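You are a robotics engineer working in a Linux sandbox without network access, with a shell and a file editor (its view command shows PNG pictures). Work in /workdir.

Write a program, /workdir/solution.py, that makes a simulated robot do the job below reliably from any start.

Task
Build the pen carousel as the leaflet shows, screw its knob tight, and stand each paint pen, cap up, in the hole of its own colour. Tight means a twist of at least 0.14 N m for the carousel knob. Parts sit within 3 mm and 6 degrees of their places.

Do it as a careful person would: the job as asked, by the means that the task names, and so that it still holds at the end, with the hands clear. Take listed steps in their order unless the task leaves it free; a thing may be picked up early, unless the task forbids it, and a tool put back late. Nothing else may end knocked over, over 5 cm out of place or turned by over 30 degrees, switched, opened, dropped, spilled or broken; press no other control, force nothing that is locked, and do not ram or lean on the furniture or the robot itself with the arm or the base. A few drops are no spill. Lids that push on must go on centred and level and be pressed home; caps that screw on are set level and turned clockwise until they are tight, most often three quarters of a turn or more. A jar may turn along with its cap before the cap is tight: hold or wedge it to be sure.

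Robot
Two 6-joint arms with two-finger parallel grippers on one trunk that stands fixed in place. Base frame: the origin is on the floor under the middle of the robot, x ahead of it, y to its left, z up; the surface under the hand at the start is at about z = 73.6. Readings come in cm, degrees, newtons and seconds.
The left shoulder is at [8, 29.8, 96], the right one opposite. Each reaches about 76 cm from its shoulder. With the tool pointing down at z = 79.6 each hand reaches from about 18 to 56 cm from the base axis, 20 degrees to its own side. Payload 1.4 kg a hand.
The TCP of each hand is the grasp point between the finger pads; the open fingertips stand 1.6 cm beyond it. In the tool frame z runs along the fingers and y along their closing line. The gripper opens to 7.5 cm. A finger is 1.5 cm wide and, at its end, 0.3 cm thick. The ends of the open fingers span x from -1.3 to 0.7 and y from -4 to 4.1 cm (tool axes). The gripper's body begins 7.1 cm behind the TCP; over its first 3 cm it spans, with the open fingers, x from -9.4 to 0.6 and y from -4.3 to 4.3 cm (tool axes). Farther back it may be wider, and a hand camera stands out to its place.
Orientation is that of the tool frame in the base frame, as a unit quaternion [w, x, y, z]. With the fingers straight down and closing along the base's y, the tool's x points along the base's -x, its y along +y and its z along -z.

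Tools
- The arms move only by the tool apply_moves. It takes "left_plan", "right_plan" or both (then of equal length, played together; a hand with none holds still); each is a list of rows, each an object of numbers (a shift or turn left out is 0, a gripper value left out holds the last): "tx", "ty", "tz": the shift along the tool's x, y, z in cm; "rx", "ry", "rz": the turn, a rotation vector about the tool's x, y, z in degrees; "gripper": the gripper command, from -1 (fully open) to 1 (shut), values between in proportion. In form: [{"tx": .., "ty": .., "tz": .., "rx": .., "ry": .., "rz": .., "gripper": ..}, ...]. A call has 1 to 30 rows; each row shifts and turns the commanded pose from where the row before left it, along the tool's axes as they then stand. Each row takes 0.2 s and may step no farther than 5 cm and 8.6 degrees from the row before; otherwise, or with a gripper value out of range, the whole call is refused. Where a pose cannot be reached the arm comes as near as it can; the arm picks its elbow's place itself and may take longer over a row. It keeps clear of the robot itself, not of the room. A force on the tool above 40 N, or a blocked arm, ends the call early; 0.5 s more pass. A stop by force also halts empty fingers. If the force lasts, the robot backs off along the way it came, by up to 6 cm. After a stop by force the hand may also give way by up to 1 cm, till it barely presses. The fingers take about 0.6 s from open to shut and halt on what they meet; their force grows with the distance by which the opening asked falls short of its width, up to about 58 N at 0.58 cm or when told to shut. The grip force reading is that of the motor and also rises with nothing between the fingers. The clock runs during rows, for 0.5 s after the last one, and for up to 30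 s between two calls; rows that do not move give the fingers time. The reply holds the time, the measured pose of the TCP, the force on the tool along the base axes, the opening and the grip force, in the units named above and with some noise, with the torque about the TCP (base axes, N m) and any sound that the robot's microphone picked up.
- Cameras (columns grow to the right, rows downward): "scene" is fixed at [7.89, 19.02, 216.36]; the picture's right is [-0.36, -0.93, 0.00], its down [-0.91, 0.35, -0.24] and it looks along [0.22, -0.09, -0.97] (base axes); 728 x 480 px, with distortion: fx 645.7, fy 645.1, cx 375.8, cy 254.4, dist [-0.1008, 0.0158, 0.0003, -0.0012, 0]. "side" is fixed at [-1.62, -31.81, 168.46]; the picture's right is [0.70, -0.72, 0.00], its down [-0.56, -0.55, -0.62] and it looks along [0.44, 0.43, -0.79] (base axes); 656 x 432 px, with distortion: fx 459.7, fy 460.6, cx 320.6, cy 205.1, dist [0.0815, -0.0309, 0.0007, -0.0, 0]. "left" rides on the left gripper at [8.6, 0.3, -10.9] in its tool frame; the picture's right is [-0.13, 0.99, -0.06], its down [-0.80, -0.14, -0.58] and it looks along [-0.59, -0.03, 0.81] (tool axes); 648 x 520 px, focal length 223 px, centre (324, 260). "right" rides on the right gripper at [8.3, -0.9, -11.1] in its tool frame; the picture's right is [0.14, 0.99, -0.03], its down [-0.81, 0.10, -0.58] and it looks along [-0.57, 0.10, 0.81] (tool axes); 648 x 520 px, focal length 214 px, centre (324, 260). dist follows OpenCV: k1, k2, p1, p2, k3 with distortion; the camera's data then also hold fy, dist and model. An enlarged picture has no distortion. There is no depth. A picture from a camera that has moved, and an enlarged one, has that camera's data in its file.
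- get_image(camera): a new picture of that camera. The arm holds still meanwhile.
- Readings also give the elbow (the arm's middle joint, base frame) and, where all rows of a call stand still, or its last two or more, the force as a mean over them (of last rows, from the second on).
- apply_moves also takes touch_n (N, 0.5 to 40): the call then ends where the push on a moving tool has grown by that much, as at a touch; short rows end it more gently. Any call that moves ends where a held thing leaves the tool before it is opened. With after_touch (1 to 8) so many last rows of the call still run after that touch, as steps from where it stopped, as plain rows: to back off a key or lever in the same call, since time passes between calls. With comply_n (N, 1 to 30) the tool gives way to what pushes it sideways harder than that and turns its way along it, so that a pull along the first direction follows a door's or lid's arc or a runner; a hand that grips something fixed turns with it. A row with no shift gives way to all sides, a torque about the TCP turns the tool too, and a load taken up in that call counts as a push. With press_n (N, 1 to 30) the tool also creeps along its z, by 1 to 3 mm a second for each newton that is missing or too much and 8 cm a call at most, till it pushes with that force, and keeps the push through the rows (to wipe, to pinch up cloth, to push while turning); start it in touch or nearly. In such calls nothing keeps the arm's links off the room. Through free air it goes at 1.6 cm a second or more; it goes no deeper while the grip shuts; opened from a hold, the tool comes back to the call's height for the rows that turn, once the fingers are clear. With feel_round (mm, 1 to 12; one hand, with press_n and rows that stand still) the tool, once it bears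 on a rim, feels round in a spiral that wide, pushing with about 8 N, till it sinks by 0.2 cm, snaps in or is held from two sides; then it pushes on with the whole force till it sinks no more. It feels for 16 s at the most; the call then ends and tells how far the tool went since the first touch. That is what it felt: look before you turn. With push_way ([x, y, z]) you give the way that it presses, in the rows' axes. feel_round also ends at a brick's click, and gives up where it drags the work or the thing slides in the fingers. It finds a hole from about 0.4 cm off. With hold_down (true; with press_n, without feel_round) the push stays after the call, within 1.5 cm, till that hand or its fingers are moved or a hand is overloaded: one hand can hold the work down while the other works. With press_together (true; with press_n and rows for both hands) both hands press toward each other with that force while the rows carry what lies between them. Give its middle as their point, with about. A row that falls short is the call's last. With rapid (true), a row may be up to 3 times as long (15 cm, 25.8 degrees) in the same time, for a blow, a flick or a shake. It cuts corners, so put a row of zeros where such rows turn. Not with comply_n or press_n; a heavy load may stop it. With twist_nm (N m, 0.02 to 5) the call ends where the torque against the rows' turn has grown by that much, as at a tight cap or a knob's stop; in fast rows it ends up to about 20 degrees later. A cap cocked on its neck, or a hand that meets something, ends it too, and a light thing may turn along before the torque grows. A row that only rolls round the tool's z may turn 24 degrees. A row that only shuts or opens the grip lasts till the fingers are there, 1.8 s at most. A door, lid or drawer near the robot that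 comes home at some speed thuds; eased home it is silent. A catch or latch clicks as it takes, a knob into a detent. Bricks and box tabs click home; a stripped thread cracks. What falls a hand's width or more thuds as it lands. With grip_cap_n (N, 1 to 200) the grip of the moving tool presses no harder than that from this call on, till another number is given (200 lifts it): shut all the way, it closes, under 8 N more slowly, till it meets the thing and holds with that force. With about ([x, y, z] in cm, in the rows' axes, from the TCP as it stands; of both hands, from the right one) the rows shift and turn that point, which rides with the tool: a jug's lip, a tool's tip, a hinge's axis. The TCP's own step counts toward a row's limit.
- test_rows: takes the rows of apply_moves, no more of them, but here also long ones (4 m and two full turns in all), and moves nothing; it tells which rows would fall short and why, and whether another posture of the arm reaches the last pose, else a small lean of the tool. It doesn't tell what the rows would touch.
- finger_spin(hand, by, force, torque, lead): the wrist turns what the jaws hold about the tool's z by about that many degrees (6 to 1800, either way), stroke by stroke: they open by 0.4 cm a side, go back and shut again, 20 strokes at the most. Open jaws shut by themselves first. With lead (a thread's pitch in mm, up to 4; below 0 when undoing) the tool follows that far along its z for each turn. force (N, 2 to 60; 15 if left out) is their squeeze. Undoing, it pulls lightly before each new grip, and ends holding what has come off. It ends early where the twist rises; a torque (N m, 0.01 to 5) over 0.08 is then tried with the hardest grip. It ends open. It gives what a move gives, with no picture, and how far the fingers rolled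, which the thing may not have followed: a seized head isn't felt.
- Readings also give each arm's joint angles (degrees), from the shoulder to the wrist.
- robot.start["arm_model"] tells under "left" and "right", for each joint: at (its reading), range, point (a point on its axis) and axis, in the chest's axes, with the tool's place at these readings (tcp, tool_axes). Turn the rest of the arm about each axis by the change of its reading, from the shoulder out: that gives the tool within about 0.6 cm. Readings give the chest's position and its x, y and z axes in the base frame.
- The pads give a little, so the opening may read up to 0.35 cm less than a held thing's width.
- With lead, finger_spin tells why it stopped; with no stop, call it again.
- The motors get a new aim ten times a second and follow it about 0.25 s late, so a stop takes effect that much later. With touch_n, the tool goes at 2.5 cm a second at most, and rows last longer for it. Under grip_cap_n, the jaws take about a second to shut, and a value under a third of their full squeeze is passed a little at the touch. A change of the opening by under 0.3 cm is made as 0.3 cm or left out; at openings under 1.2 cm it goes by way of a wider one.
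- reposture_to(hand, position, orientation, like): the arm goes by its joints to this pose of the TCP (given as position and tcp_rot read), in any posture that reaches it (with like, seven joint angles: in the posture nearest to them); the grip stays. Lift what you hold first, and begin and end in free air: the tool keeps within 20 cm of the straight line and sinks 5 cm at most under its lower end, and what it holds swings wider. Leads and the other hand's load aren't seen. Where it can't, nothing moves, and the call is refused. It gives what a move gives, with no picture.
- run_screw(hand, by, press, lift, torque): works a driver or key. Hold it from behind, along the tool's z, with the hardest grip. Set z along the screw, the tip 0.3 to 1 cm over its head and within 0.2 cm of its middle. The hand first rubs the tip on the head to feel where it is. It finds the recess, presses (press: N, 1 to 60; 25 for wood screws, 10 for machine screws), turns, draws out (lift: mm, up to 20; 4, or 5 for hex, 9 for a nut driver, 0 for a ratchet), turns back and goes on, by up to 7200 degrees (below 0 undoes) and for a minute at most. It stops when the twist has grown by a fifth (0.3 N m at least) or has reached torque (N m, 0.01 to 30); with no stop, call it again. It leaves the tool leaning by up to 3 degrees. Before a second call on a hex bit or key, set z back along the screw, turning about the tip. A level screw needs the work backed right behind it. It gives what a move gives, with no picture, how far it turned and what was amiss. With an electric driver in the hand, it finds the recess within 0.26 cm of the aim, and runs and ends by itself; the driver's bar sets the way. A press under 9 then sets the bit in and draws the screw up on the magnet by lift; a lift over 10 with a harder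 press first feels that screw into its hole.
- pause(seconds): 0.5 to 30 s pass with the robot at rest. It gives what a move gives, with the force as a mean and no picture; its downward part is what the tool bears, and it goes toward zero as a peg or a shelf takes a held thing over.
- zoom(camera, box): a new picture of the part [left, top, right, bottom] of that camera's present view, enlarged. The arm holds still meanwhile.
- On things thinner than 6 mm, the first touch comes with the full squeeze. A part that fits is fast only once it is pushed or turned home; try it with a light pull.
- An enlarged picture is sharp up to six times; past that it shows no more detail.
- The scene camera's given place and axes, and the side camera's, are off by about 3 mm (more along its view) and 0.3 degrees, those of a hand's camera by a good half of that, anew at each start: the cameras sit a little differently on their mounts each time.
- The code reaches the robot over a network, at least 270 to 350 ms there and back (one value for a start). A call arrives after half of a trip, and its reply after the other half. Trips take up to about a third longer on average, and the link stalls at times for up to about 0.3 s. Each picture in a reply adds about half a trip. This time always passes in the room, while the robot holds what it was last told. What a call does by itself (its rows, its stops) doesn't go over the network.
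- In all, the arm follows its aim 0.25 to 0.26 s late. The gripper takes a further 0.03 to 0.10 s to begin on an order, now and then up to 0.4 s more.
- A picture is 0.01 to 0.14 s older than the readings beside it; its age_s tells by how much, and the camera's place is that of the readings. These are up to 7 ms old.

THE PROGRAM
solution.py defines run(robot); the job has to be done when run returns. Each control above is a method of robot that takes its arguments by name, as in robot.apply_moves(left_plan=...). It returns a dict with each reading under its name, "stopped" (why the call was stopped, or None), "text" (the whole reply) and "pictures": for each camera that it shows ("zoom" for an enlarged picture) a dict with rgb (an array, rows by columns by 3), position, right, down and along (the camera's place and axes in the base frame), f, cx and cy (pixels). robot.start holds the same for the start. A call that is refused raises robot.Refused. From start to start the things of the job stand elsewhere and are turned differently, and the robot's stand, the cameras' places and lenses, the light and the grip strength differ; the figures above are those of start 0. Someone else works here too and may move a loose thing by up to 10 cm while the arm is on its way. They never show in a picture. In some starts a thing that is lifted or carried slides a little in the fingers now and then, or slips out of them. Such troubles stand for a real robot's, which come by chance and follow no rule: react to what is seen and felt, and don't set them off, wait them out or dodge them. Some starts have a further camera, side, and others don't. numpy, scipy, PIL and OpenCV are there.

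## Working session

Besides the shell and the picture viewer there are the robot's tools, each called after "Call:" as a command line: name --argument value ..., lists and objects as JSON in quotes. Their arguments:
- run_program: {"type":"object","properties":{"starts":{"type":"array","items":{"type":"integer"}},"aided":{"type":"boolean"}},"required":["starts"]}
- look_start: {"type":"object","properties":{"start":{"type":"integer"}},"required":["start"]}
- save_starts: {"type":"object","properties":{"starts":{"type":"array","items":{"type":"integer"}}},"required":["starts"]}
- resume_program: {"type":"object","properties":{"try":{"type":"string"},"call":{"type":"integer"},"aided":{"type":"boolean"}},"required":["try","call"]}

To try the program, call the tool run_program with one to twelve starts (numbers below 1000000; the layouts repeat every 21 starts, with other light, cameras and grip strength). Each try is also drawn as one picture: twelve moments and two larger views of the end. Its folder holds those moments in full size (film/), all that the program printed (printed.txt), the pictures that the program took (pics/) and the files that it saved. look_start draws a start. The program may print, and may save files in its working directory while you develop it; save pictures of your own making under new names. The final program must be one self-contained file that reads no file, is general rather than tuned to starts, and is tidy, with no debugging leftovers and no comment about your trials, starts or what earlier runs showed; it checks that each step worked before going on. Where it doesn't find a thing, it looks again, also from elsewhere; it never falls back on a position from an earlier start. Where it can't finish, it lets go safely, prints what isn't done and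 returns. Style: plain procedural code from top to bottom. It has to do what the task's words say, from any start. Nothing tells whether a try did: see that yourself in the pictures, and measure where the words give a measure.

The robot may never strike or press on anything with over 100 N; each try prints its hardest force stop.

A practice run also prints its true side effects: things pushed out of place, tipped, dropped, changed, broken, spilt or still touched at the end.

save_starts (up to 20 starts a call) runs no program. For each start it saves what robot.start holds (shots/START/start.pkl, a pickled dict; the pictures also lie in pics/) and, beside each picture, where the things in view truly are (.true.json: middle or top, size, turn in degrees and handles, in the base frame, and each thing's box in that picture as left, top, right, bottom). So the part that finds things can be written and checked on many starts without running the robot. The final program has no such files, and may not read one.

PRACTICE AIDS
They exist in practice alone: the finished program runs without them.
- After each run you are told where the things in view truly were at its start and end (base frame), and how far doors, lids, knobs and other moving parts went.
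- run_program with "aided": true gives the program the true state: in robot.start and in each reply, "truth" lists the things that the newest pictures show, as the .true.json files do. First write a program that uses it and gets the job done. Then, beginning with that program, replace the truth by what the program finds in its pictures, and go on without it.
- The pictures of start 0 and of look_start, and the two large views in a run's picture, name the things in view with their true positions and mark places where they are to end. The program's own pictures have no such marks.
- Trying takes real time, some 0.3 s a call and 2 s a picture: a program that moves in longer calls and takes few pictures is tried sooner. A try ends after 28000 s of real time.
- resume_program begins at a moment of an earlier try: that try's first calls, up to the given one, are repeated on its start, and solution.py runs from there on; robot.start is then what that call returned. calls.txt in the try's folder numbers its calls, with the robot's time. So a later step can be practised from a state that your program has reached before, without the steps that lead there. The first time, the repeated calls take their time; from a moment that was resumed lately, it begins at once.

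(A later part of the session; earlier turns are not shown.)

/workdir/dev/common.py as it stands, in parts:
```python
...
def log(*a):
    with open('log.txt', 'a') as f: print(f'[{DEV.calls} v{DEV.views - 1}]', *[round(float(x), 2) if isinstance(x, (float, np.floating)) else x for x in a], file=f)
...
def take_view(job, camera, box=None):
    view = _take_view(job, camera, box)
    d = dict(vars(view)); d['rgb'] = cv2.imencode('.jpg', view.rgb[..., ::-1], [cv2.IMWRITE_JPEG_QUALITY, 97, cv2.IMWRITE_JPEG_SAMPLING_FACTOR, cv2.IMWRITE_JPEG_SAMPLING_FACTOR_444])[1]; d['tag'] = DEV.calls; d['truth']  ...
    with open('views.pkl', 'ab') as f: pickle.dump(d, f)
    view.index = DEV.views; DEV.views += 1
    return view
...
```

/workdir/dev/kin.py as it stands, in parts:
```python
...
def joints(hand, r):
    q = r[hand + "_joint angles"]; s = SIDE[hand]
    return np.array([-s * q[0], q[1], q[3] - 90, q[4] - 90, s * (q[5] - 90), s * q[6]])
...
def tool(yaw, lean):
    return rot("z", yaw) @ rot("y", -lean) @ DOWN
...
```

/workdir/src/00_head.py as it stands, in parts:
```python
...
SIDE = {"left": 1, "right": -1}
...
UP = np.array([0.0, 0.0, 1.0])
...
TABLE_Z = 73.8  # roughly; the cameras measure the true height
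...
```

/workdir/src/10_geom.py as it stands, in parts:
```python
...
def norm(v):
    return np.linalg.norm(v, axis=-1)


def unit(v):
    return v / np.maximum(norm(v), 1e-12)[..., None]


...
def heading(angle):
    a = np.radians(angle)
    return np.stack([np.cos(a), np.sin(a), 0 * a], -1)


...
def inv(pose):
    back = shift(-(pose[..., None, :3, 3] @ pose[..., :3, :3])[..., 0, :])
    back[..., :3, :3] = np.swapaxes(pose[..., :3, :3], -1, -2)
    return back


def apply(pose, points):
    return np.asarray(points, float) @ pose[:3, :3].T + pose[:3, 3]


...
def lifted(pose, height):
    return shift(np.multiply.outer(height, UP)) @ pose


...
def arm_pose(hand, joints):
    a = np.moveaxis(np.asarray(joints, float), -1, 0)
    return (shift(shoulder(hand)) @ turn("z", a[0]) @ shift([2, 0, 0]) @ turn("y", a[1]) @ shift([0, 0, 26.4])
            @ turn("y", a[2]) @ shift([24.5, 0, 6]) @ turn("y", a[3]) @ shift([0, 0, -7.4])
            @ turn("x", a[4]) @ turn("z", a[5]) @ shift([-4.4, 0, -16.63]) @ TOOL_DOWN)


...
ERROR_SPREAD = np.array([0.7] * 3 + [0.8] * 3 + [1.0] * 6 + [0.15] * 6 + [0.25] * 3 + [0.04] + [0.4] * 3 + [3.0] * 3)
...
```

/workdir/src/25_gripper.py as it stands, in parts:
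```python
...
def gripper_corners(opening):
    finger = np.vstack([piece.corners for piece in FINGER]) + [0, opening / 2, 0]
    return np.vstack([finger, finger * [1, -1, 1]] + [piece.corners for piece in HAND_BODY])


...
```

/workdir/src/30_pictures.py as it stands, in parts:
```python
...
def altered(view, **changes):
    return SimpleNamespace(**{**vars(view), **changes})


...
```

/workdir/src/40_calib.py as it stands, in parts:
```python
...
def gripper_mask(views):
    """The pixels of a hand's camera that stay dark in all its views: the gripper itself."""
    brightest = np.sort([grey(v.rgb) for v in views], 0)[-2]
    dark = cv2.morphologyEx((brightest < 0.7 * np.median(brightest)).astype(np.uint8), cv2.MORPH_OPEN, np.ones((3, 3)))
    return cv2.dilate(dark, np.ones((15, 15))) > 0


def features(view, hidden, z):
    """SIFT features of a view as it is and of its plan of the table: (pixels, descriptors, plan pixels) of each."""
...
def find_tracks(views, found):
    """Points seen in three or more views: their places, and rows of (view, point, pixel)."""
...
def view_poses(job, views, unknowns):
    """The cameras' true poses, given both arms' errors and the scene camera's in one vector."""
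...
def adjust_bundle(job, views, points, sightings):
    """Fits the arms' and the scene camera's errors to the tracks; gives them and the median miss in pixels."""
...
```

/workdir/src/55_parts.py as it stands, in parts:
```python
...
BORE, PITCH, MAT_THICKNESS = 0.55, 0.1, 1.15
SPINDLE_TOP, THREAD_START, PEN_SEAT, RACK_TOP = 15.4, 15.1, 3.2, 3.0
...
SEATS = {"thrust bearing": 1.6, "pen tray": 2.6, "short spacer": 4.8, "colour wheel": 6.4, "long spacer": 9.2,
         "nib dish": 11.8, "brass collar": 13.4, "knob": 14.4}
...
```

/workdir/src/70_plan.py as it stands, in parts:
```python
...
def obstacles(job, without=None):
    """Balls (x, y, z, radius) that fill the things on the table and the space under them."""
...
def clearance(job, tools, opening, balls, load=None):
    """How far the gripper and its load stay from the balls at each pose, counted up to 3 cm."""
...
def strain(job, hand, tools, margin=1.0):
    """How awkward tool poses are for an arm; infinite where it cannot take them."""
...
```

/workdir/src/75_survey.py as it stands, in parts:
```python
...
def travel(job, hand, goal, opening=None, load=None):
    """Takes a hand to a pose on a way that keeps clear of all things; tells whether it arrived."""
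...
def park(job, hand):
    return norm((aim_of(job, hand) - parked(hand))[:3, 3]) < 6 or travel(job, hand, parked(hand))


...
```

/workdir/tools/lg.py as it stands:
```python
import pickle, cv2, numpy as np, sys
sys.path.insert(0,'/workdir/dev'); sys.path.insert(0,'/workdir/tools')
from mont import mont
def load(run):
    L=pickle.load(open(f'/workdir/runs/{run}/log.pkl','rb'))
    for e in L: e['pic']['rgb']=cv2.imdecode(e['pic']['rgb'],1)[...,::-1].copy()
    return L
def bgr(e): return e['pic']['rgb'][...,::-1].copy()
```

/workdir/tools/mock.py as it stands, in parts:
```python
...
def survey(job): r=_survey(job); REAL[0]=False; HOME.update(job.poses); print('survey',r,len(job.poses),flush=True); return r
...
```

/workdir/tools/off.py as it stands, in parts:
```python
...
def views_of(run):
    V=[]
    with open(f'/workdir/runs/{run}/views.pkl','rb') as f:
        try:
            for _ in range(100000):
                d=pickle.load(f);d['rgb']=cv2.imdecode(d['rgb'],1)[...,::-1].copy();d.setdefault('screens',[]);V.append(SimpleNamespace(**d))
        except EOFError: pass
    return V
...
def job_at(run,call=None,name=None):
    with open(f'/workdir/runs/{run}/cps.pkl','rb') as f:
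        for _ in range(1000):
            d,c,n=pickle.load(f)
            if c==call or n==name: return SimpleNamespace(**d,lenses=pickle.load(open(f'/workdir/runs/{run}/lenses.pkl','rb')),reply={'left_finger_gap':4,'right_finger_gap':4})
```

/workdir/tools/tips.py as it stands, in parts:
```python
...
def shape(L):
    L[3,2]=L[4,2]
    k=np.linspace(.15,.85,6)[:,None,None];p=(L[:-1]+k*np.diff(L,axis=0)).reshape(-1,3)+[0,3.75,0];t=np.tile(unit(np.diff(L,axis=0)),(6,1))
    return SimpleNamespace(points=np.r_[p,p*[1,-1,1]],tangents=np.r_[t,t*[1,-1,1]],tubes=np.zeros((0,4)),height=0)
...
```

```bash
cd /workdir/tools && export OPENBLAS_NUM_THREADS=1 && cat > t61.py <<'E'
from off import *
import os
E={h:[] for h in SIDE};R=[]
for r in sorted(os.listdir('/workdir/runs')):
    if r[:3] in('020','021','023','024'):
        try: job=job_at(r,name='survey')
        except Exception as e: continue
        R.append(r)
        for h in SIDE:E[h].append(job.errors[h]/ERROR_SPREAD)
np.set_printoptions(precision=1)
for h in SIDE:
    e=np.array(E[h]);print(h,len(e));print(e.mean(0));print(e.std(0));print(abs(e).max(0))
for r,a,b in zip(R,E['left'],E['right']): print(r,a[[0,1,2,7,8,9,10,25,26,27]],b[[0,1,2,7,8,9,10,25,26,27]])
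E
python t61.py; cat ../src/40_calib.py
```

```text
left 30
[-0.1  0.1 -0.2  0.  -0.7  0.   0.  -0.  -0.   0.  -0.2  0.1  0.1 -0.   0.1 -0.3 -1.6 -0.   0.2  0.1 -0.2 -0.3  0.3 -0.2 -0.3 -0.   0.  -0.3]
[1.3 0.3 0.3 0.2 0.5 0.3 0.3 0.4 0.6 2.2 1.6 0.2 0.4 0.3 0.6 0.5 0.5 0.4 0.3 0.2 0.3 0.5 0.2 0.3 0.3 0.  0.  0.5]
[3.4 0.7 0.7 0.6 1.5 0.6 0.7 0.9 1.5 5.4 3.6 0.5 1.  0.8 1.1 1.5 2.5 1.1 0.8 0.4 0.9 1.2 0.6 0.7 0.8 0.1 0.1 1.2]
right 30
[-0.2  0.  -0.2 -0.1 -1.  -0.  -0.   0.2 -0.1 -0.1  0.   0.   0.  -0.2  0.  -0.  -1.6  0.   0.3  0.  -0.2 -0.1  0.3 -0.  -0.4  0.  -0.  -0.2]
[0.9 0.4 0.3 0.1 0.4 0.3 0.3 0.4 0.5 1.6 1.5 0.2 0.5 0.3 0.3 0.4 0.4 0.3 0.3 0.2 0.3 0.4 0.2 0.3 0.2 0.  0.  0.5]
[2.2 0.8 0.9 0.3 1.9 0.6 0.7 0.9 1.  3.8 3.3 0.4 1.1 1.  0.8 1.1 2.4 0.7 1.1 0.5 0.9 1.  0.6 0.6 0.8 0.1 0.1 0.8]
020_start42 [-0.7  0.1 -0.3 -0.9 -0.5 -1.2  1.2 -0.1 -0.  -1. ] [-0.2 -0.1  0.3  0.8  0.5 -0.5  1.3  0.  -0.  -0.8]
020_start50 [ 0.8  0.7 -0.2  0.1  0.8  1.9 -1.6  0.   0.  -0.3] [ 0.4  0.   0.1  0.4  0.4  1.3  1.7  0.   0.  -0.2]
021_start51 [-0.6 -0.3 -0.1  0.4 -0.  -1.4 -0.7  0.   0.  -0.5] [-0.7 -0.7 -0.1  0.3 -0.7 -0.5  0.7  0.  -0.   0.5]
021_start52 [-3.3 -0.3 -0.7 -0.9 -0.8 -5.4 -0.4  0.   0.  -0.3] [ 2.2 -0.2 -0.9  0.8  0.3  3.2  1.9 -0.  -0.   0.5]
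021_start55 [-0.1 -0.4  0.5  0.1 -0.  -0.5  2.9 -0.   0.  -0. ] [-0.7  0.  -0.1 -0.2 -0.1 -0.9  2.3  0.  -0.  -0.2]
021_start56 [ 0.3  0.2  0.1 -0.1  0.8  1.  -3.6  0.1  0.1  0.3] [ 0.2  0.1 -0.3  0.1  0.2  1.7  0.1 -0.  -0.  -0.8]
021_start58 [ 0.8 -0.5 -0.1 -0.   0.4  1.2 -1.6 -0.   0.  -0.1] [-0.3  0.1  0.1  0.7 -0.2  0.2 -1.8  0.1 -0.  -0.4]
021_start59 [-0.1  0.1 -0.2  0.2 -0.4 -0.8 -1.2 -0.   0.  -0.6] [-0.7 -0.6 -0.4 -0.1 -0.8 -2.  -0.8  0.   0.   0.8]
021_start61 [ 0.4  0.4 -0.6  0.1 -0.4  1.3 -0.9 -0.1  0.1 -1.2] [-1.6 -0.1 -0.6  0.1 -0.8 -2.5 -0.1 -0.  -0.  -0.7]
023_start64 [-0.5  0.1 -0.   0.4 -0.5  0.3  0.3  0.  -0.1 -1.1] [ 0.4 -0.2  0.4  0.4  0.2  0.9 -0.4 -0.  -0.  -0.2]
023_start65 [-1.   0.   0.3 -0.3  0.3 -1.6  0.6 -0.   0.  -0. ] [ 0.3  0.6 -0.3  0.9 -0.7  2.1 -3.3  0.1 -0.1 -0.7]
023_start66 [-0.1 -0.2 -0.5 -0.  -0.6 -0.9  0.6 -0.   0.   0.9] [ 0.3  0.1 -0.3  0.5 -0.1 -0.6  0.1  0.  -0.  -0.3]
023_start69 [ 1.  -0.2 -0.4  0.3  0.4  2.4  0.3 -0.   0.  -0.7] [-1.3  0.1 -0.2 -0.2 -0.3 -1.3 -0.9 -0.  -0.  -0.1]
023_start70 [ 1.9 -0.6 -0.1 -0.5  0.7  3.8 -0.5  0.   0.1  0.4] [-0.9  0.4 -0.3  0.2 -0.5 -0.3 -1.8 -0.   0.  -0.5]
023_start74 [ 0.6  0.  -0.3  0.4  0.2  0.4 -0.3 -0.  -0.  -0.3] [-1.3 -0.3 -0.2 -0.1 -0.9 -1.8  0.3 -0.   0.  -0.4]
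023_start75 [-1.4  0.1  0.7  0.4  0.1 -3.   0.5  0.1  0.  -0.3] [-0.2  0.6 -0.   0.5 -0.5 -0.1 -1.5 -0.1 -0.1 -0.6]
023_start76 [ 0.3 -0.1 -0.1 -0.1 -0.  -0.2  2.8  0.  -0.  -0. ] [-0.1  0.3 -0.  -0.3  0.3 -1.3  2.2  0.  -0.1 -0.2]
023_start78 [ 1.7  0.4 -0.4 -0.2  0.4  3.7  0.6 -0.  -0.  -0.7] [-1.2  0.1 -0.3  0.1  0.1 -0.1 -2.5 -0.  -0.1  0.6]
023_start80 [-0.2  0.6 -0.1  0.3 -1.2 -0.3 -1.2 -0.   0.  -0.7] [-1.1 -0.2 -0.1  0.1 -1.  -2.1 -0.8 -0.   0.   0.7]
024_start63 [-1.6 -0.3 -0.7 -0.3 -0.9 -1.3  1.2 -0.1  0.  -1. ] [-0.1 -0.2 -0.7  0.6  0.3 -0.3  1.4  0.1 -0.  -0.8]
024_start67 [ 3.   0.1 -0.2 -0.3  1.5  4.2  1.4 -0.   0.1  0.6] [-1.1  0.3 -0.4  0.6  0.1 -1.7 -0.7 -0.1  0.   0.4]
024_start68 [-0.2  0.1 -0.6 -0.4  0.6  0.4  1.4  0.   0.  -1.2] [ 1.  -0.  -0.7  0.2  0.3  2.5  0.6  0.  -0.  -0.7]
024_start71 [ 0.5 -0.1 -0.   0.3  1.   1.6 -1.5  0.   0.  -0.3] [ 0.3 -0.8  0.1  0.5  0.6  1.2  1.7  0.1 -0.  -0.3]
024_start72 [-0.8  0.5 -0.2  0.2 -0.3 -1.  -0.7 -0.  -0.  -0.5] [-0.3 -0.  -0.2  0.  -0.2 -0.8  0.7 -0.   0.1  0.5]
024_start73 [-3.4 -0.  -0.3 -0.7 -1.1 -5.1 -0.4 -0.1  0.  -0.3] [ 2.  -0.2 -0.6  0.6 -0.2  3.8  1.8  0.   0.   0.5]
024_start77 [ 0.3  0.3  0.2  0.4  0.1  1.3 -3.6  0.  -0.   0.2] [ 0.4  0.2  0.2  0.1  0.7  1.3  0.1 -0.1 -0.  -0.8]
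024_start79 [ 0.7  0.3 -0.1  0.3  0.   1.4 -1.7  0.   0.  -0.2] [ 0.   0.8 -0.2  0.2 -0.3  0.4 -2.  -0.  -0.  -0.4]
024_start81 [-1.3  0.2 -0.3  0.1 -1.  -2.3 -1.4 -0.   0.  -0. ] [ 0.  -0.   0.1  0.3 -0.2  0.1 -1.6  0.1 -0.   0.2]
024_start82 [ 1.1  0.3  0.1  0.2  0.2  0.7 -0.9 -0.   0.  -1.2] [-1.6 -0.1 -0.2 -0.4 -0.4 -2.8 -0.3 -0.   0.  -0.6]
024_start97 [-0.2 -0.1 -0.2  0.1 -0.2 -0.2  2.9  0.  -0.1 -0. ] [-0.9  0.3 -0.2 -0.4 -0.2 -0.7  2.2 -0.   0.1 -0.2]


# ---------------------------------------------------------------- calibration of the arms and cameras

def gripper_mask(views):
    """The pixels of a hand's camera that stay dark in all its views: the gripper itself."""
    brightest = np.sort([grey(v.rgb) for v in views], 0)[-2]
    dark = cv2.morphologyEx((brightest < 0.7 * np.median(brightest)).astype(np.uint8), cv2.MORPH_OPEN, np.ones((3, 3)))
    return cv2.dilate(dark, np.ones((15, 15))) > 0


def features(view, hidden, z):
    """SIFT features of a view as it is and of its plan of the table: (pixels, descriptors, plan pixels) of each."""
    sift = cv2.SIFT_create(900, contrastThreshold=0.02, enable_precise_upscale=True)
    image, free = grey(view.rgb), np.uint8(~hidden)
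    near = np.zeros(PLAN_SIZE[::-1], np.uint8)
    cv2.circle(near, to_plan(view.pose[:3, 3]).astype(int).tolist(), int(0.2 * view.f / PLAN_STEP), 1, -1)
    near &= cv2.erode(plan_view(view, free, z), np.ones((15, 15)))
    x, y, w, h = cv2.boundingRect(near)
    window = np.s_[y:y + max(h, 16), x:x + max(w, 16)]
    found = []
    for on_plan, picture, mask in ((False, image, free), (True, plan_view(view, image, z)[window], near[window])):
        keys, words = sift.detectAndCompute(picture, mask)
        spots = np.array([k.pt for k in keys]).reshape(-1, 2) + np.multiply(on_plan, [x, y])
        words = np.sqrt(words / words.sum(1, keepdims=True)) if keys else np.zeros((0, 128))
        found.append((project(view, from_plan(spots, z)) if on_plan else spots, np.float16(words), spots))
    return found


def match_features(view_a, view_b, a, b, on_plan):
    """Pairs of indices of the features that look alike and fit one motion between the views."""
    if min(len(a[0]), len(b[0])) < 8:
        return []
    likeness = np.float32(a[1]) @ np.float32(b[1]).T
    if on_plan:
        for k in (0, 1):
            likeness[np.abs(np.float32(a[2][:, k, None]) - np.float32(b[2][:, k])) > 7 / PLAN_STEP] = 0.7
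    rows = np.arange(len(likeness))
    best, back = likeness.argmax(1), likeness.argmax(0)
    first = likeness[rows, best]
    likeness[rows, best] = 0
    rows = rows[(1 - first < 0.52 * (1 - likeness.max(1))) & (back[best] == rows) & (first > 0.9)]
    if len(rows) < 10:
        return []
    flat_a, flat_b = (a[0][rows] - view_a.centre) / view_a.f, (b[0][best[rows]] - view_b.centre) / view_b.f
    fits = cv2.findEssentialMat(flat_a, flat_b, np.eye(3), cv2.RANSAC, 0.99, 0.004, 60)[1]
    if fits is None or fits.sum() < 10:
        return []
    return [(i, best[i]) for i in rows[fits[:, 0] > 0]]


def find_tracks(views, found):
    """Points seen in three or more views: their places, and rows of (view, point, pixel)."""
    parent = {}

    def root(key):
        while parent.setdefault(key, key) != key:
            key = parent[key]
        return key

    for i in range(len(views)):
        for j in range(i):
            for kind in (0, 1) if views[i].camera in SIDE or views[j].camera in SIDE else ():
                for a, b in match_features(views[i], views[j], found[i][kind], found[j][kind], kind):
                    parent[root((i, *found[i][kind][0][a]))] = root((j, *found[j][kind][0][b]))
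    tracks = {}
    for key in list(parent):
        tracks.setdefault(root(key), []).append(key)
    points, sightings = [], []
    for track in tracks.values():
        if len(track) < 3 or len({key[0] for key in track}) < len(track):
            continue
        eyes = np.array([views[key[0]].pose[:3, 3] for key in track])
        ways = np.array([rays(views[key[0]], key[1:]) for key in track])
        across = np.eye(3) - ways[:, :, None] * ways[:, None]
        point = np.linalg.solve(across.sum(0) + 1e-9 * np.eye(3), np.einsum("nij,nj->i", across, eyes))
        if (unit(point - eyes) * ways).sum(1).min() > 0.99 and norm(point - eyes).min() > 8 and (ways @ ways.T).min() < 0.99:
            sightings += [(key[0], len(points), *key[1:]) for key in track]
            points.append(point)
    return np.array(points), np.array(sightings)


def view_poses(job, views, unknowns):
    """The cameras' true poses, given both arms' errors and the scene camera's in one vector."""
    poses = np.tile(job.mount["scene"] @ to_pose(unknowns[-6:]), (len(views), 1, 1))
    for hand, errors in zip(SIDE, unknowns[:-6].reshape(2, -1)):
        own = [i for i, v in enumerate(views) if v.camera == hand]
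        joints, play = [views[i].joints for i in own], np.array([views[i].play for i in own])
        poses[own] = true_pose(hand, errors, joints, play) @ job.mount[hand]
    return poses


def adjust_bundle(job, views, points, sightings):
    """Fits the arms' and the scene camera's errors to the tracks; gives them and the median miss in pixels."""
    prior = np.r_[ERROR_SPREAD, ERROR_SPREAD, 0.25, 0.25, 0.4, 0.25, 0.25, 0.25] ** -2.0
    unknowns = np.zeros(len(prior))
    seen_in, seen = sightings[:, 0].astype(int), sightings[:, 1].astype(int)
    focal = np.array([v.f for v in views])[seen_in, None]
    flat = (sightings[:, 2:] - np.array([v.centre for v in views])[seen_in]) / focal
    gain = np.minimum(focal, 900)
    for step in range(22):
        poses = view_poses(job, views, unknowns)
        if step % 6 == 0:
            rates = np.array([view_poses(job, views, unknowns + e) - poses for e in 1e-4 * np.eye(len(prior))]) * 1e4
            spin = rates[..., :3, :3] @ poses[:, :3, :3].transpose(0, 2, 1)
            by_unknown = np.concatenate([rates[..., :3, 3], spin[..., [2, 0, 1], [1, 2, 0]]], -1).reshape(len(prior), -1)
        way, axes = points[seen] - poses[seen_in, :3, 3], poses[seen_in, :3, :3].transpose(0, 2, 1)
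        local = np.einsum("nij,nj->ni", axes, way)
        depth = np.maximum(local[:, 2:], 3)
        miss = (local[:, :2] / depth - flat) * gain
        weight = 1 / np.hypot(1, norm(miss) / max(0.5, 15 * 0.75 ** step))[:, None]
        by_point = (axes[:, :2] - (local[:, :2] / depth)[..., None] * axes[:, 2:]) * (weight * gain / depth)[..., None]
        rows = np.concatenate([-by_point, np.cross(by_point, way[:, None]), by_point, (miss * weight)[..., None]], 2)
        products = rows.transpose(0, 2, 1) @ rows
        of_view, of_point = np.zeros((len(views), 6, 10)), np.zeros((len(points), 3, 4))
        np.add.at(of_view, seen_in, products[:, :6])
        np.add.at(of_point, seen, products[:, 6:9, 6:])
        mixed = np.zeros((len(points), 3, len(views), 6))
        mixed[seen, :, seen_in] = products[:, 6:9, :6]
        mixed = np.concatenate([mixed.reshape(len(points), 3, -1), of_point[..., 3:]], 2)
        solved = np.linalg.inv(of_point[..., :3] + 1e-3 * np.eye(3)) @ mixed
        system = -mixed[..., :-1].reshape(3 * len(points), -1).T @ solved.reshape(3 * len(points), -1)
        for i, block in enumerate(of_view):
            system[6 * i:6 * i + 6, 6 * i:6 * i + 6] += block[:, :6]
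            system[6 * i:6 * i + 6, -1] += block[:, 9]
        change = -np.linalg.solve(by_unknown @ system[:, :-1] @ by_unknown.T + np.diag(prior),
                                  by_unknown @ system[:, -1] + prior * unknowns)
        unknowns += change
        points = points - solved @ np.r_[change @ by_unknown, 1]
    return unknowns, np.median(norm(miss))


def finger_offset(job, hand, views):
    """The shift of the tool that puts the fingers where the hand's camera sees them."""
    corners = np.array([(0.6, 1.55, -3.2), (0.6, 0.83, -1.6), (0.6, 0.52, -0.3), (0.6, 0.24, 1.4), (0.6, -0.05, 1.4),
                        (-0.9, 0.02, 1.45), (-3.6, 0.17, -1.5)]) + [0, WIDE_OPEN / 2, 0]
    points = np.linspace(corners[:-1], corners[1:], 8)[1:-1].reshape(-1, 3)
    tangents = np.tile(unit(np.diff(corners, axis=0)), (6, 1))
    fingers = SimpleNamespace(points=np.r_[points, points * [1, -1, 1]], tangents=np.r_[tangents, tangents * [1, -1, 1]],
                              tubes=np.zeros((0, 4)), pivot=0)
    bright = np.sort([grey(v.rgb) for v in views], 0)[-5:].mean(0).astype(np.uint8)
    view = altered(views[0], rgb=np.dstack([bright] * 3), pose=job.mount[hand], hands=[])
    return locate(fingers, [np.eye(4)], 1.0, [view], [0.25, 0.25, 0.3, 0, 0, 0, 0]).pose


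def calibrate(job, views, others):
    """Learns from overlapping views how arms and cameras are off their readings, and corrects these and other views."""
    own = {hand: [v for v in views if v.camera == hand] for hand in SIDE}
    masks = {hand: gripper_mask(own[hand]) for hand in SIDE}
    found = [features(v, masks.get(v.camera, np.zeros(v.rgb.shape[:2], bool)), job.mat_z) for v in views]
    unknowns, miss = adjust_bundle(job, views, *find_tracks(views, found))
    job.true_mount["scene"] = job.mount["scene"] @ to_pose(unknowns[-6:])
    for hand, errors in zip(SIDE, unknowns[:-6].reshape(2, -1)):
        offset = finger_offset(job, hand, own[hand])
        job.errors[hand] = np.r_[errors[:22], to_six(to_pose(errors[22:]) @ offset)]
        job.true_mount[hand] = inv(offset) @ job.mount[hand]
    for view, pose in zip(views + others, view_poses(job, views + others, unknowns)):
        view.pose = pose
        view.hands = [(pose @ inv(job.true_mount[view.camera]), WIDE_OPEN)] if view.camera in SIDE else []
    return miss < 0.8
```

```bash
cd /workdir/tools && export OPENBLAS_NUM_THREADS=1 && cat ../src/30_pictures.py && cat > t62.py <<'E'
from off import *
import os,re
runs=[r for r in sorted(os.listdir('/workdir/runs')) if r[:3] in('023','024')][int(sys.argv[1])::2]
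for r in runs:
    if os.path.exists(f'/workdir/runs/{r}/tracks.pkl'): continue
    job=job_at(r,name='survey');V=views_of(r)
    L=open(f'/workdir/runs/{r}/log.txt').read().splitlines()
    n=int(re.match(r'\[\d+ v(\d+)',L[0]).group(1))
    above=[v for v in V[1:n+1] if v.camera=='scene'];plain=[v for v in V[:n+1] if v.camera in SIDE and abs(v.f-job.lenses[v.camera]['f'])<1]
    views=above+plain
    own={h:[v for v in views if v.camera==h] for h in SIDE};masks={h:gripper_mask(own[h]) for h in SIDE}
    found=[features(v,masks.get(v.camera,np.zeros(v.rgb.shape[:2],bool)),TABLE_Z+MAT_THICKNESS) for v in views]
    tracks=find_tracks(views,found)
    tests=[]
    for l in L:
        m=re.match(r'\[\d+ v(\d+)\]\s+sighted (.*?) ([lr]) \[.*truth d\[(.*?)\]',l)
        if m:
            v=V[int(m.group(1))];t=np.array(v.truth[m.group(2)]['centre']);d=np.array(m.group(4).split(),float)
            tests.append((altered(v,rgb=None,truth=None),apply(inv(v.pose),t+d),t,m.group(2)))
    pickle.dump((job,[altered(v,rgb=None,truth=None) for v in views],tracks,tests),open(f'/workdir/runs/{r}/tracks.pkl','wb'));print(r,len(views),len(tracks[0]),len(tests),flush=True)
E
(timeout 560 python t62.py 0 > a.txt 2>&1 &  timeout 560 python t62.py 1 > b.txt 2>&1; wait); cat a.txt b.txt
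```

```text
# ---------------------------------------------------------------- pictures

def camera_pose(picture):
    pose = shift(picture["position"])
    u, _, v = np.linalg.svd(np.stack([picture[k] for k in ("right", "down", "along")], 1))
    pose[:3, :3] = u @ v
    return pose


def camera_now(job, camera):
    return tool_now(job, camera) @ job.true_mount[camera] if camera in SIDE else job.true_mount[camera]


def take_view(job, camera, box=None):
    """A picture with all that is needed to measure in it."""
    if box is None:
        picture = job.robot.get_image(camera=camera)["pictures"][camera]
    else:
        picture = job.robot.zoom(camera=camera, box=[int(round(b)) for b in box])["pictures"]["zoom"]
    view = SimpleNamespace(camera=camera, rgb=np.ascontiguousarray(picture["rgb"]), f=picture["f"],
                           centre=np.array([picture["cx"], picture["cy"]]) - 0.5, screens=[])
    if camera in SIDE:
        view.joints = job.joints[camera] = arm_joints(camera, camera_pose(picture) @ inv(job.mount[camera]))
        view.play = job.play[camera]
    view.pose = camera_now(job, camera)
    view.hands = [(tool_now(job, hand), gap(job, hand)) for hand in SIDE]
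    return view


def full_pixels(job, camera, points):
    """Where points lie in a camera's whole, distorted picture."""
    lens, local = job.lenses[camera], apply(inv(camera_now(job, camera)), points)
    flat = local[..., :2] / np.maximum(local[..., 2:], 0.1)
    square = norm(flat)[..., None] ** 2
    k1, k2 = lens.get("dist", (0, 0))[:2]
    return lens["f"] * flat * (1 + k1 * square + k2 * square ** 2) + [lens["cx"], lens["cy"]]


def look_at(job, camera, point, radius):
    """An enlarged view of the ball round a point."""
    size = np.array(job.lenses[camera]["rgb"].shape[1::-1], float)
    axes = camera_now(job, camera)[:3, :3].T
    pixels = np.clip(full_pixels(job, camera, point + radius * np.r_[axes, -axes]), 0, size)
    span = size * np.clip((np.ptp(pixels, axis=0) / size).max(), 1 / 6, 1)
    corner = np.clip((pixels.min(0) + pixels.max(0) - span) / 2, 0, size - span)
    return take_view(job, camera, np.r_[corner, corner + span])


def project(view, points):
    """Pixel indices of points in a view."""
    local = (np.asarray(points, float) - view.pose[:3, 3]) @ view.pose[:3, :3]
    return view.f * local[..., :2] / np.maximum(local[..., 2:], 0.1) + view.centre


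def rays(view, pixels):
    flat = (np.asarray(pixels, float) - view.centre) / view.f
    return unit(flat @ view.pose[:3, :2].T + view.pose[:3, 2])


def at_height(view, points, z):
    """Where the camera's rays through points meet the height z."""
    eye = view.pose[:3, 3]
    way = np.asarray(points, float) - eye
    return eye + way * ((z - eye[2]) / way[..., 2])[..., None]


def sample(image, pixels):
    count = pixels.size // 2
    rows = np.zeros((count // 512 + 1, 512, 2), np.float32)
    rows.reshape(-1, 2)[:count] = pixels.reshape(-1, 2)
    values = cv2.remap(image, rows, None, cv2.INTER_LINEAR).reshape(512 * len(rows), -1)
    return values[:count].reshape(pixels.shape[:-1] + image.shape[2:])


def in_picture(view, pixels, margin=2):
    height, width = view.rgb.shape[:2]
    return ((pixels > margin) & (pixels < np.array([width, height]) - 1 - margin)).all(-1)


def altered(view, **changes):
    return SimpleNamespace(**{**vars(view), **changes})


def pixels_per_cm(view, point):
    return view.f / max((point - view.pose[:3, 3]) @ view.pose[:3, 2], 3)


def nearest_views(views, point, radius, count):
    """Cut-outs round a point from the views that show it largest."""
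    cuts = []
    for view in sorted(views, key=lambda v: norm(v.pose[:3, 3] - point) / v.f):
        middle, half = project(view, point), (1.3 * radius + 1.5) * pixels_per_cm(view, point)
        if len(cuts) < count and in_picture(view, middle, half / 3) and not behind_hands(view.hands, view.pose[:3, 3], point[None])[0]:
            low, high = np.maximum(middle - half, 0).astype(int), (middle + half).astype(int)
            cuts.append(altered(view, rgb=view.rgb[low[1]:high[1], low[0]:high[0]].copy(), centre=view.centre - low))
    return cuts


def grey(rgb):
    return cv2.cvtColor(rgb, cv2.COLOR_RGB2GRAY)


PLAN_CORNER, PLAN_STEP, PLAN_SIZE = np.array([12.0, -62.0]), 0.1, (700, 1440)


def plan_view(view, image, z):
    """An image of the view, redrawn as a plan of the table at height z: x along its columns, y along its rows."""
    grid = np.c_[PLAN_STEP * np.eye(3)[:, :2], np.r_[PLAN_CORNER, z] - view.pose[:3, 3]]
    lens = np.array([[view.f, 0, view.centre[0]], [0, view.f, view.centre[1]], [0, 0, 1]])
    warp = lens @ view.pose[:3, :3].T @ grid
    plan = cv2.warpPerspective(image, warp, PLAN_SIZE, flags=cv2.INTER_LINEAR | cv2.WARP_INVERSE_MAP)
    plan[warp[2, 0] * np.arange(PLAN_SIZE[0]) + warp[2, 2] < -warp[2, 1] * np.arange(PLAN_SIZE[1])[:, None]] = 0
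    return plan


def from_plan(pixels, z):
    xy = PLAN_CORNER + PLAN_STEP * np.asarray(pixels, float)
    return np.concatenate([xy, np.full(xy.shape[:-1] + (1,), z)], -1)


def to_plan(points):
    return (np.asarray(points)[..., :2] - PLAN_CORNER) / PLAN_STEP
023_start64 33 1082 44
023_start66 33 1107 49
023_start70 33 849 45
023_start75 33 1182 45
023_start78 33 907 44
024_start63 33 859 43
024_start68 33 912 44
024_start72 33 879 44
024_start77 33 1023 46
024_start81 33 1133 42
024_start97 33 1013 47
023_start65 33 879 70
023_start69 33 976 45
023_start74 33 1006 53
023_start76 33 990 46
023_start80 33 1249 43
024_start67 33 1028 15
024_start71 33 792 44
024_start73 33 958 42
024_start79 33 749 44
024_start82 33 893 45
```

```bash
cd /workdir/tools && export OPENBLAS_NUM_THREADS=1 && cat > t63.py <<'E'
import off
from off import *
import os
runs=[r for r in sorted(os.listdir('/workdir/runs')) if r[:3] in('023','024')]
D={r:pickle.load(open(f'/workdir/runs/{r}/tracks.pkl','rb')) for r in runs}
def spread(base=(0.7,0.8),offs=[1]*6,gains=[.15]*6,sag=[.25]*3,play=.04,tool=(.4,3)):
    return np.array([base[0]]*3+[base[1]]*3+list(offs)+list(gains)+list(sag)+[play]+[tool[0]]*3+[tool[1]]*3)
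def evaluate(S,label,show=False,sub=1):
    off.ERROR_SPREAD=S;out=[];E=[];extra=''
    for r in runs[::sub]:
        job,views,tracks,tests=D[r]
        u,miss=off.adjust_bundle(job,views,*tracks);E+=list(u[:-6].reshape(2,-1))
        tv=[t[0] for t in tests]
        P=off.view_poses(job,tv+views,u)[:len(tv)]
        pts=np.array([apply(p,t[1]) for p,t in zip(P,tests)]);T=np.array([t[2] for t in tests])
        w=unit(pts-P[:,:3,3]);M=np.eye(3)-w[:,:,None]*w[:,None];c=T-T.mean(0)
        J=np.concatenate([np.tile(np.eye(3),(len(T),1,1)),np.cross(np.eye(3)[None],c[:,None]).transpose(0,2,1)],2)
        A=(M@J).reshape(-1,6);b=(M@(pts-T)[...,None]).reshape(-1)
        x=np.linalg.lstsq(np.r_[A,np.diag([0,0,0,20,20,20])],np.r_[b,np.zeros(6)],rcond=None)[0];res=norm((b-A@x).reshape(-1,3))
        out.append((miss,np.sqrt((res**2).mean()),np.median(res),res.max()))
        if r=='024_start67':
            V=KV;P=off.view_poses(job,V+views,u)[:2];a,b=[apply(p,k) for p,k in zip(P,KP)];w=unit(a-P[0][:3,3]);extra=(a-b),norm((a-b)-w*((a-b)@w))
    o=np.array(out);print(label,'miss %.4f rms %.4f med %.4f max %.3f'%tuple(o.mean(0)),'worst rms %.3f'%o[:,1].max(),extra,flush=True)
    if show: E=np.array(E);print(' mean',E.mean(0));print(' std ',E.std(0))
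V=views_of('024_start67');KV=[V[90],V[92]];k=np.array([52.2,9.91,89])
KP=[apply(inv(V[90].pose),k+[.89,-.6,0]),apply(inv(V[92].pose),k+[.08,-.09,-.07])];del V
if __name__=='__main__':
    t=time.time()
    if sys.argv[1]=='0':
        evaluate(spread(),'old',True);print(time.time()-t)
        evaluate(spread(offs=[1,1,1,3,3,3]),'wide wrist',True)
    else:
        evaluate(spread(base=(.2,.8),offs=[1,1,1,3,3,3],gains=[.15,.15,.15,.15,.4,.15]),'wide wrist, tight base',True)
        evaluate(spread(base=(.05,.1),offs=[1,1,1,3,3,3],gains=[.15,.15,.15,.15,.4,.15],tool=(.25,.25)),'no base',True)
E
(timeout 560 python t63.py 0 > a.txt 2>&1 &  timeout 560 python t63.py 1 > b.txt 2>&1; wait); cat a.txt b.txt
```

```text
old miss 0.2788 rms 0.1273 med 0.1066 max 0.265 worst rms 0.213 (array([ 0.83, -0.52,  0.07]), np.float64(0.9383484895096652))
 mean [-0.08  0.04 -0.13 -0.02 -0.65 -0.   -0.    0.12 -0.08  0.07 -0.1   0.07  0.01 -0.02  0.01 -0.02 -0.24  0.    0.07  0.01 -0.03 -0.01  0.08  0.01 -0.1  -0.01 -0.   -0.72]
 std  [0.81 0.22 0.19 0.17 0.38 0.19 0.3  0.35 0.58 1.93 1.51 0.25 0.07 0.05 0.07 0.07 0.07 0.06 0.08 0.05 0.09 0.02 0.16 0.18 0.17 0.12 0.14 1.56]
7.408344984054565
wide wrist miss 0.2782 rms 0.1265 med 0.1053 max 0.263 worst rms 0.219 (array([ 0.73, -0.48,  0.07]), np.float64(0.8359974925255295))
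 mean [-0.08  0.05 -0.14 -0.02 -0.65 -0.   -0.    0.11 -0.11  0.09 -0.1   0.33  0.01 -0.02  0.01 -0.02 -0.25  0.    0.07  0.01 -0.04 -0.01  0.08  0.03 -0.1  -0.01 -0.   -0.47]
 std  [0.81 0.22 0.24 0.17 0.38 0.19 0.3  0.34 0.44 2.24 1.51 1.08 0.07 0.05 0.06 0.05 0.08 0.06 0.07 0.04 0.07 0.02 0.16 0.12 0.17 0.12 0.14 0.77]
wide wrist, tight base miss 0.2767 rms 0.1277 med 0.1088 max 0.270 worst rms 0.219 (array([ 0.63, -0.49,  0.05]), np.float64(0.7416463673997536))
 mean [-0.02  0.   -0.02 -0.01 -0.67  0.02  0.04  0.15 -0.06  0.03 -0.1   0.33 -0.   -0.02 -0.   -0.04 -0.41  0.    0.05  0.02  0.04 -0.01  0.07  0.03  0.   -0.01 -0.04 -0.47]
 std  [0.38 0.13 0.05 0.23 0.42 0.29 0.45 0.47 0.4  2.18 1.51 1.09 0.08 0.05 0.06 0.06 0.11 0.06 0.08 0.04 0.09 0.02 0.16 0.12 0.17 0.12 0.14 0.77]
no base miss 0.2860 rms 0.1382 med 0.1161 max 0.297 worst rms 0.223 (array([ 0.57, -0.48,  0.01]), np.float64(0.6658532405510195))
 mean [-0.    0.    0.    0.   -0.05  0.    0.09  0.01 -0.09  0.13 -0.1   0.79  0.02 -0.01  0.   -0.05 -0.39  0.01  0.07  0.01  0.01 -0.    0.07  0.06 -0.01 -0.02 -0.03 -0.01]
 std  [0.05 0.03 0.01 0.09 0.13 0.01 1.11 0.58 0.47 2.15 1.51 1.79 0.12 0.06 0.08 0.07 0.12 0.07 0.1  0.05 0.12 0.02 0.15 0.11 0.15 0.12 0.13 0.01]
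```

```bash
cd /workdir/tools && export OPENBLAS_NUM_THREADS=1 && cat > t64.py <<'E'
from off import *
import os,re
out={}
for r in sorted(os.listdir('/workdir/runs')):
    if r[:3] not in('023','024'): continue
    job=job_at(r,name='survey');L=open(f'/workdir/runs/{r}/log.txt').read().splitlines()
    i=[k for k,l in enumerate(L) if 'sighted knob' in l and 'lowered' in L[k-1]][0]
    m=re.match(r'\[\d+ v(\d+)\].*moved \[(.*?)\]',L[i]);d=np.array(m.group(2).split(),float)
    j=[k for k,l in enumerate(L) if 'sighted brass' in l and 'lowered' in L[k-1]][-1]
    m2=re.match(r'\[\d+ v(\d+)\].*moved \[(.*?)\]',L[j]);d2=np.array(m2.group(2).split(),float)
    V=views_of(r);v=V[int(m.group(1))];h=v.camera;v2=V[int(m2.group(1))]
    k=apply(job.base,job.scale*(THREAD_START+1)*UP);k2=apply(job.base,job.scale*(SEATS['brass collar']+.5)*UP)
    rad=heading(v.joints[0]);tan=heading(v.joints[0]+90)
    print(r,h[0],v2.camera[0],v.joints.round(0),'rad %.2f tan %.2f z %.2f'%(d@rad,d@tan,d[2]),d2,'off',job.errors[h][[0,9,10,27]])
    out[r]=[(altered(a,rgb=None,truth=None),apply(inv(a.pose),p+e),p) for a,p,e in((v,k,d),(v2,k2,d2))]
pickle.dump(out,open('knobviews.pkl','wb'))
E
python t64.py
```

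```text
023_start64 r r [ 42.  59. -67. -12. -30. -57.] rad 0.08 tan 0.16 z -0.20 [ 0.11  0.04 -0.16] off [ 0.31  0.92 -0.42 -0.72]
023_start65 l l [ -24.    4.   22.  -34.   25. -110.] rad 0.09 tan 0.29 z -0.01 [-0.06 -0.05 -0.15] off [-0.7  -1.59  0.6  -0.05]
023_start66 l l [ -5.  30. -22. -10. -35. -81.] rad 0.06 tan -0.00 z -0.25 [ 0.05  0.06 -0.21] off [-0.1  -0.94  0.6   2.76]
023_start69 r r [ 46.  57. -60.  -8. -42. -72.] rad 0.01 tan -0.05 z -0.23 [ 0.06  0.   -0.15] off [-0.93 -1.32 -0.91 -0.16]
023_start70 r l [ 55.  59. -63. -35. -21. -28.] rad 0.02 tan 0.04 z -0.30 [-0.1  -0.04 -0.09] off [-0.65 -0.31 -1.78 -1.41]
023_start74 r l [ 39.  56. -61.  -6. -33. -66.] rad -0.18 tan -0.08 z -0.06 [ 0.06  0.   -0.13] off [-0.89 -1.76  0.26 -1.2 ]
023_start75 l r [-66.  67. -52. -23.  11. -41.] rad 0.15 tan -0.04 z 0.08 [ 0.11  0.16 -0.2 ] off [-1.01 -3.03  0.52 -0.93]
023_start76 l l [-20.  53. -53.  -7. -37. -75.] rad 0.06 tan 0.14 z -0.17 [ 0.19 -0.05 -0.23] off [ 0.21 -0.18  2.8  -0.08]
023_start78 r l [ 43.  58. -64. -24. -17. -27.] rad 0.01 tan 0.04 z -0.28 [ 0.18 -0.06 -0.16] off [-0.81 -0.08 -2.51  1.65]Traceback (most recent call last):
  File "/workdir/tools/t64.py", line 7, in <module>
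    i=[k for k,l in enumerate(L) if 'sighted knob' in l and 'lowered' in L[k-1]][0]
      ~~~~~~~~~~~~~~~~~~~~~~~~~~~~~~~~~~~~~~~~~~~~~~~~~~~~~~~~~~~~~~~~~~~~~~~~~~^^^
IndexError: list index out of range
```

```bash
cd /workdir/tools && export OPENBLAS_NUM_THREADS=1 && sed -i "s/'sighted knob' in l and 'lowered' in L\[k-1\]\]\[0\]/'sighted knob' in l and 'lowered' in L[k-1]+L[k-2]][-1]/; s/'sighted brass' in l and 'lowered' in L\[k-1\]/'sighted brass' in l and 'lowered' in L[k-1]+L[k-2]/" t64.py && python t64.py | tail -13
```

```text
023_start64 r r [ 42.  59. -67. -12. -30. -57.] rad 0.08 tan 0.16 z -0.20 [ 0.11  0.04 -0.16] off [ 0.31  0.92 -0.42 -0.72]
023_start65 l l [ -24.    4.   22.  -34.   25. -110.] rad 0.09 tan 0.29 z -0.01 [-0.06 -0.05 -0.15] off [-0.7  -1.59  0.6  -0.05]
023_start66 l l [ -5.  30. -22. -10. -35. -81.] rad 0.06 tan -0.00 z -0.25 [ 0.05  0.06 -0.21] off [-0.1  -0.94  0.6   2.76]
023_start69 r r [ 46.  57. -60.  -8. -42. -72.] rad 0.01 tan -0.05 z -0.23 [ 0.06  0.   -0.15] off [-0.93 -1.32 -0.91 -0.16]
023_start70 r l [ 55.  59. -63. -35. -21. -28.] rad 0.02 tan 0.04 z -0.30 [-0.1  -0.04 -0.09] off [-0.65 -0.31 -1.78 -1.41]
023_start74 r l [ 39.  56. -61.  -6. -33. -66.] rad -0.18 tan -0.08 z -0.06 [ 0.06  0.   -0.13] off [-0.89 -1.76  0.26 -1.2 ]
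023_start75 r r [ 53.  54. -46. -23. -66. -76.] rad 0.06 tan 0.05 z -0.39 [ 0.11  0.16 -0.2 ] off [-0.11 -0.12 -1.47 -1.86]
023_start76 l l [-20.  53. -53.  -7. -37. -75.] rad 0.06 tan 0.14 z -0.17 [ 0.19 -0.05 -0.23] off [ 0.21 -0.18  2.8  -0.08]
023_start78 r l [ 43.  58. -64. -24. -17. -27.] rad 0.01 tan 0.04 z -0.28 [ 0.18 -0.06 -0.16] off [-0.81 -0.08 -2.51  1.65]Traceback (most recent call last):
  File "/workdir/tools/t64.py", line 7, in <module>
    i=[k for k,l in enumerate(L) if 'sighted knob' in l and 'lowered' in L[k-1]+L[k-2]][-1]
      ~~~~~~~~~~~~~~~~~~~~~~~~~~~~~~~~~~~~~~~~~~~~~~~~~~~~~~~~~~~~~~~~~~~~~~~~~~~~~~~~~^^^^
IndexError: list index out of range
```

```bash
cd /workdir/tools && grep -A12 "BRING knob" ../runs/023_start80/log.txt | cut -c1-160; export OPENBLAS_NUM_THREADS=1 && sed -i "s/if 'sighted knob' in l and/if ('sighted knob' in l or 'UNSEEN knob' in l) and/" t64.py && python t64.py | tail -12
```

```text
[235 v72] BRING knob home_sites
[235 v72]  plan ('right', 35, 0.0, 3.0, 'base', array([48.11,  0.92, 89.02]))
[241 v74]   UNSEEN knob r [0.59 0.05] moved [0.04 0.03 0.05] [-0.01 -0.21 -0.  ] 
[241 v74]   NO PICK gap 4.77
[252 v84]  SEARCH knob False (array([ 35.95, -34.47,  74.74]), array([-0.01,  0.01,  1.  ]), '')
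[252 v84]  plan ('right', 25, 0.0, 3.0, 'base', array([48.11,  0.92, 89.02]))
[256 v86]   sighted knob r [0.55 0.56] moved [ 0.18  0.02 -0.17] [ 0.51  0.28 -0.  ] 
[263 v87]   grip [0.57 0.57 0.61 0.57] [11.2 10.9 12.1 11.2] moved [0.18 0.17 0.04] [ 0.33 -0.07 -0.29] gap 2.77 
[265 v88]   grip [0.62 0.61 0.61 0.6 ] [23.1 23.4 21.6 22.2] moved [-0.01 -0.    0.  ] [-0.26  0.14 -0.48] gap 2.77 
[268 v88]   lowered 1 [0.02 0.05 0.05]
[274 v89]   UNSEEN knob r [0.14] moved [0.17 0.18 0.36] [-0.85 -1.59  0.01] 
[276 v90]   UNSEEN knob r [0.18] moved [0.11 0.16 0.28] [ 1.32 -1.   -0.  ] 
[289 v100]  SEARCH knob False False
023_start80 r l [ 38.  60. -65.  -8. -18. -46.] rad 0.19 tan 0.06 z 0.28 [ 0.05  0.04 -0.1 ] off [-0.78 -2.12 -0.8   2.18]
024_start63 l l [-17.  41. -37.  -6. -36. -84.] rad 0.06 tan -0.07 z 0.02 [ 0.13 -0.03 -0.22] off [-1.1  -1.27  1.23 -3.03]
024_start67 l l [-19.  49. -49. -20. -28. -76.] rad 1.97 tan -0.14 z 0.03 [ 0.01 -0.05 -0.09] off [2.1  4.16 1.37 1.76]
024_start68 l l [-31.  58. -65. -16. -30. -56.] rad 0.11 tan 0.02 z -0.08 [-0.08 -0.08 -0.03] off [-0.17  0.39  1.37 -3.54]
024_start71 l l [-27.  48. -47.  -9. -40. -84.] rad 0.08 tan -0.04 z -0.12 [ 0.08 -0.07 -0.17] off [ 0.33  1.55 -1.47 -0.99]
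024_start72 l r [-24.  50. -53.  -7. -34. -74.] rad -0.02 tan -0.04 z -0.21 [ 0.1  -0.1  -0.16] off [-0.57 -0.95 -0.68 -1.61]
024_start73 l l [-13.  41. -37.  -3. -35. -81.] rad -0.76 tan -0.24 z 0.18 [ 0.2  -0.11 -0.22] off [-2.36 -5.09 -0.43 -0.86]
024_start77 l r [-28.  55. -61.  -5. -31. -72.] rad 0.15 tan 0.03 z -0.10 [-0.03  0.13 -0.16] off [ 0.23  1.35 -3.57  0.71]
024_start79 l l [ 15.  18.  -2. -15. -38. -93.] rad 0.08 tan -0.03 z -0.03 [ 0.12  0.01 -0.19] off [ 0.52  1.42 -1.7  -0.7 ]
024_start81 l r [-34.  63. -71. -18. -28. -40.] rad -0.85 tan -0.31 z 0.47 [ 0.12  0.18 -0.2 ] off [-0.93 -2.29 -1.44 -0.09]
024_start82 l r [-16.  38. -32.  -7. -35. -94.] rad 0.01 tan -0.08 z -0.02 [ 0.1  -0.03 -0.18] off [ 0.76  0.71 -0.89 -3.57]
024_start97 r l [ 44.  60. -66. -23. -23. -34.] rad 0.01 tan -0.02 z -0.24 [ 0.17 -0.08 -0.26] off [-0.65 -0.75  2.2  -0.56]
```

```bash
cd /workdir && cat tools/mk.sh dev/last.py && cat > dev/e10.py <<'E'

def do_job(job):
    survey(job)
    rng = np.random.default_rng(1)
    for hand, side in SIDE.items():
        got = 0
        for k in range(4000):
            stretch = got % 2
            q = np.array([side * rng.uniform(-55, 25), rng.uniform(35, 62) if stretch else rng.uniform(-25, 45), 0, 0, rng.uniform(-50, 50), rng.uniform(-105, 105)])
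            q[2] = -q[1] + (rng.uniform(-12, 8) if stretch else rng.uniform(-10, 35))
            q[3] = rng.uniform(-60, 12) - q[1] - q[2]
            pose = arm_pose(hand, q)
            if not np.isfinite(strain(job, hand, pose[None])[0]): continue
            low = apply(pose, gripper_corners(7.5))[:, 2].min() - job.mat_z
            cam = pose @ job.mount[hand]
            hit = cam[:3, 3] + cam[:3, 2] * (job.mat_z - cam[2, 3]) / cam[2, 2]
            if not (7 < low < 26 and cam[2, 2] < -0.6 and 33 < hit[0] < 68 and abs(hit[1]) < 40): continue
            if clearance(job, lifted(pose, np.arange(0, 9, 2.0)), 7.5, obstacles(job)).min() < 2.9: continue
            if travel(job, hand, pose, 7.5):
                take_view(job, hand); got += 1
            if got >= 36: break
        park(job, hand)
    return 'experiment'
E
tools/mk.sh dev/e10.py && cd tools && export OPENBLAS_NUM_THREADS=1 && timeout 500 python mock.py 020_start50 0 0 2>&1 | tail -5
```

```text
#!/bin/sh
cd /workdir; cat src/[0-8]*.py dev/common.py "$@" dev/last.py > solution.py; python3 -m py_compile solution.py
_run = run
def run(robot):
    try: _run(robot)
    except Exception: log('CRASH', traceback.format_exc()[-900:])
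survey True 20
The carousel is built, its knob is tight and the pens stand in their holes.
calls 517 cpu 57.353527684
```

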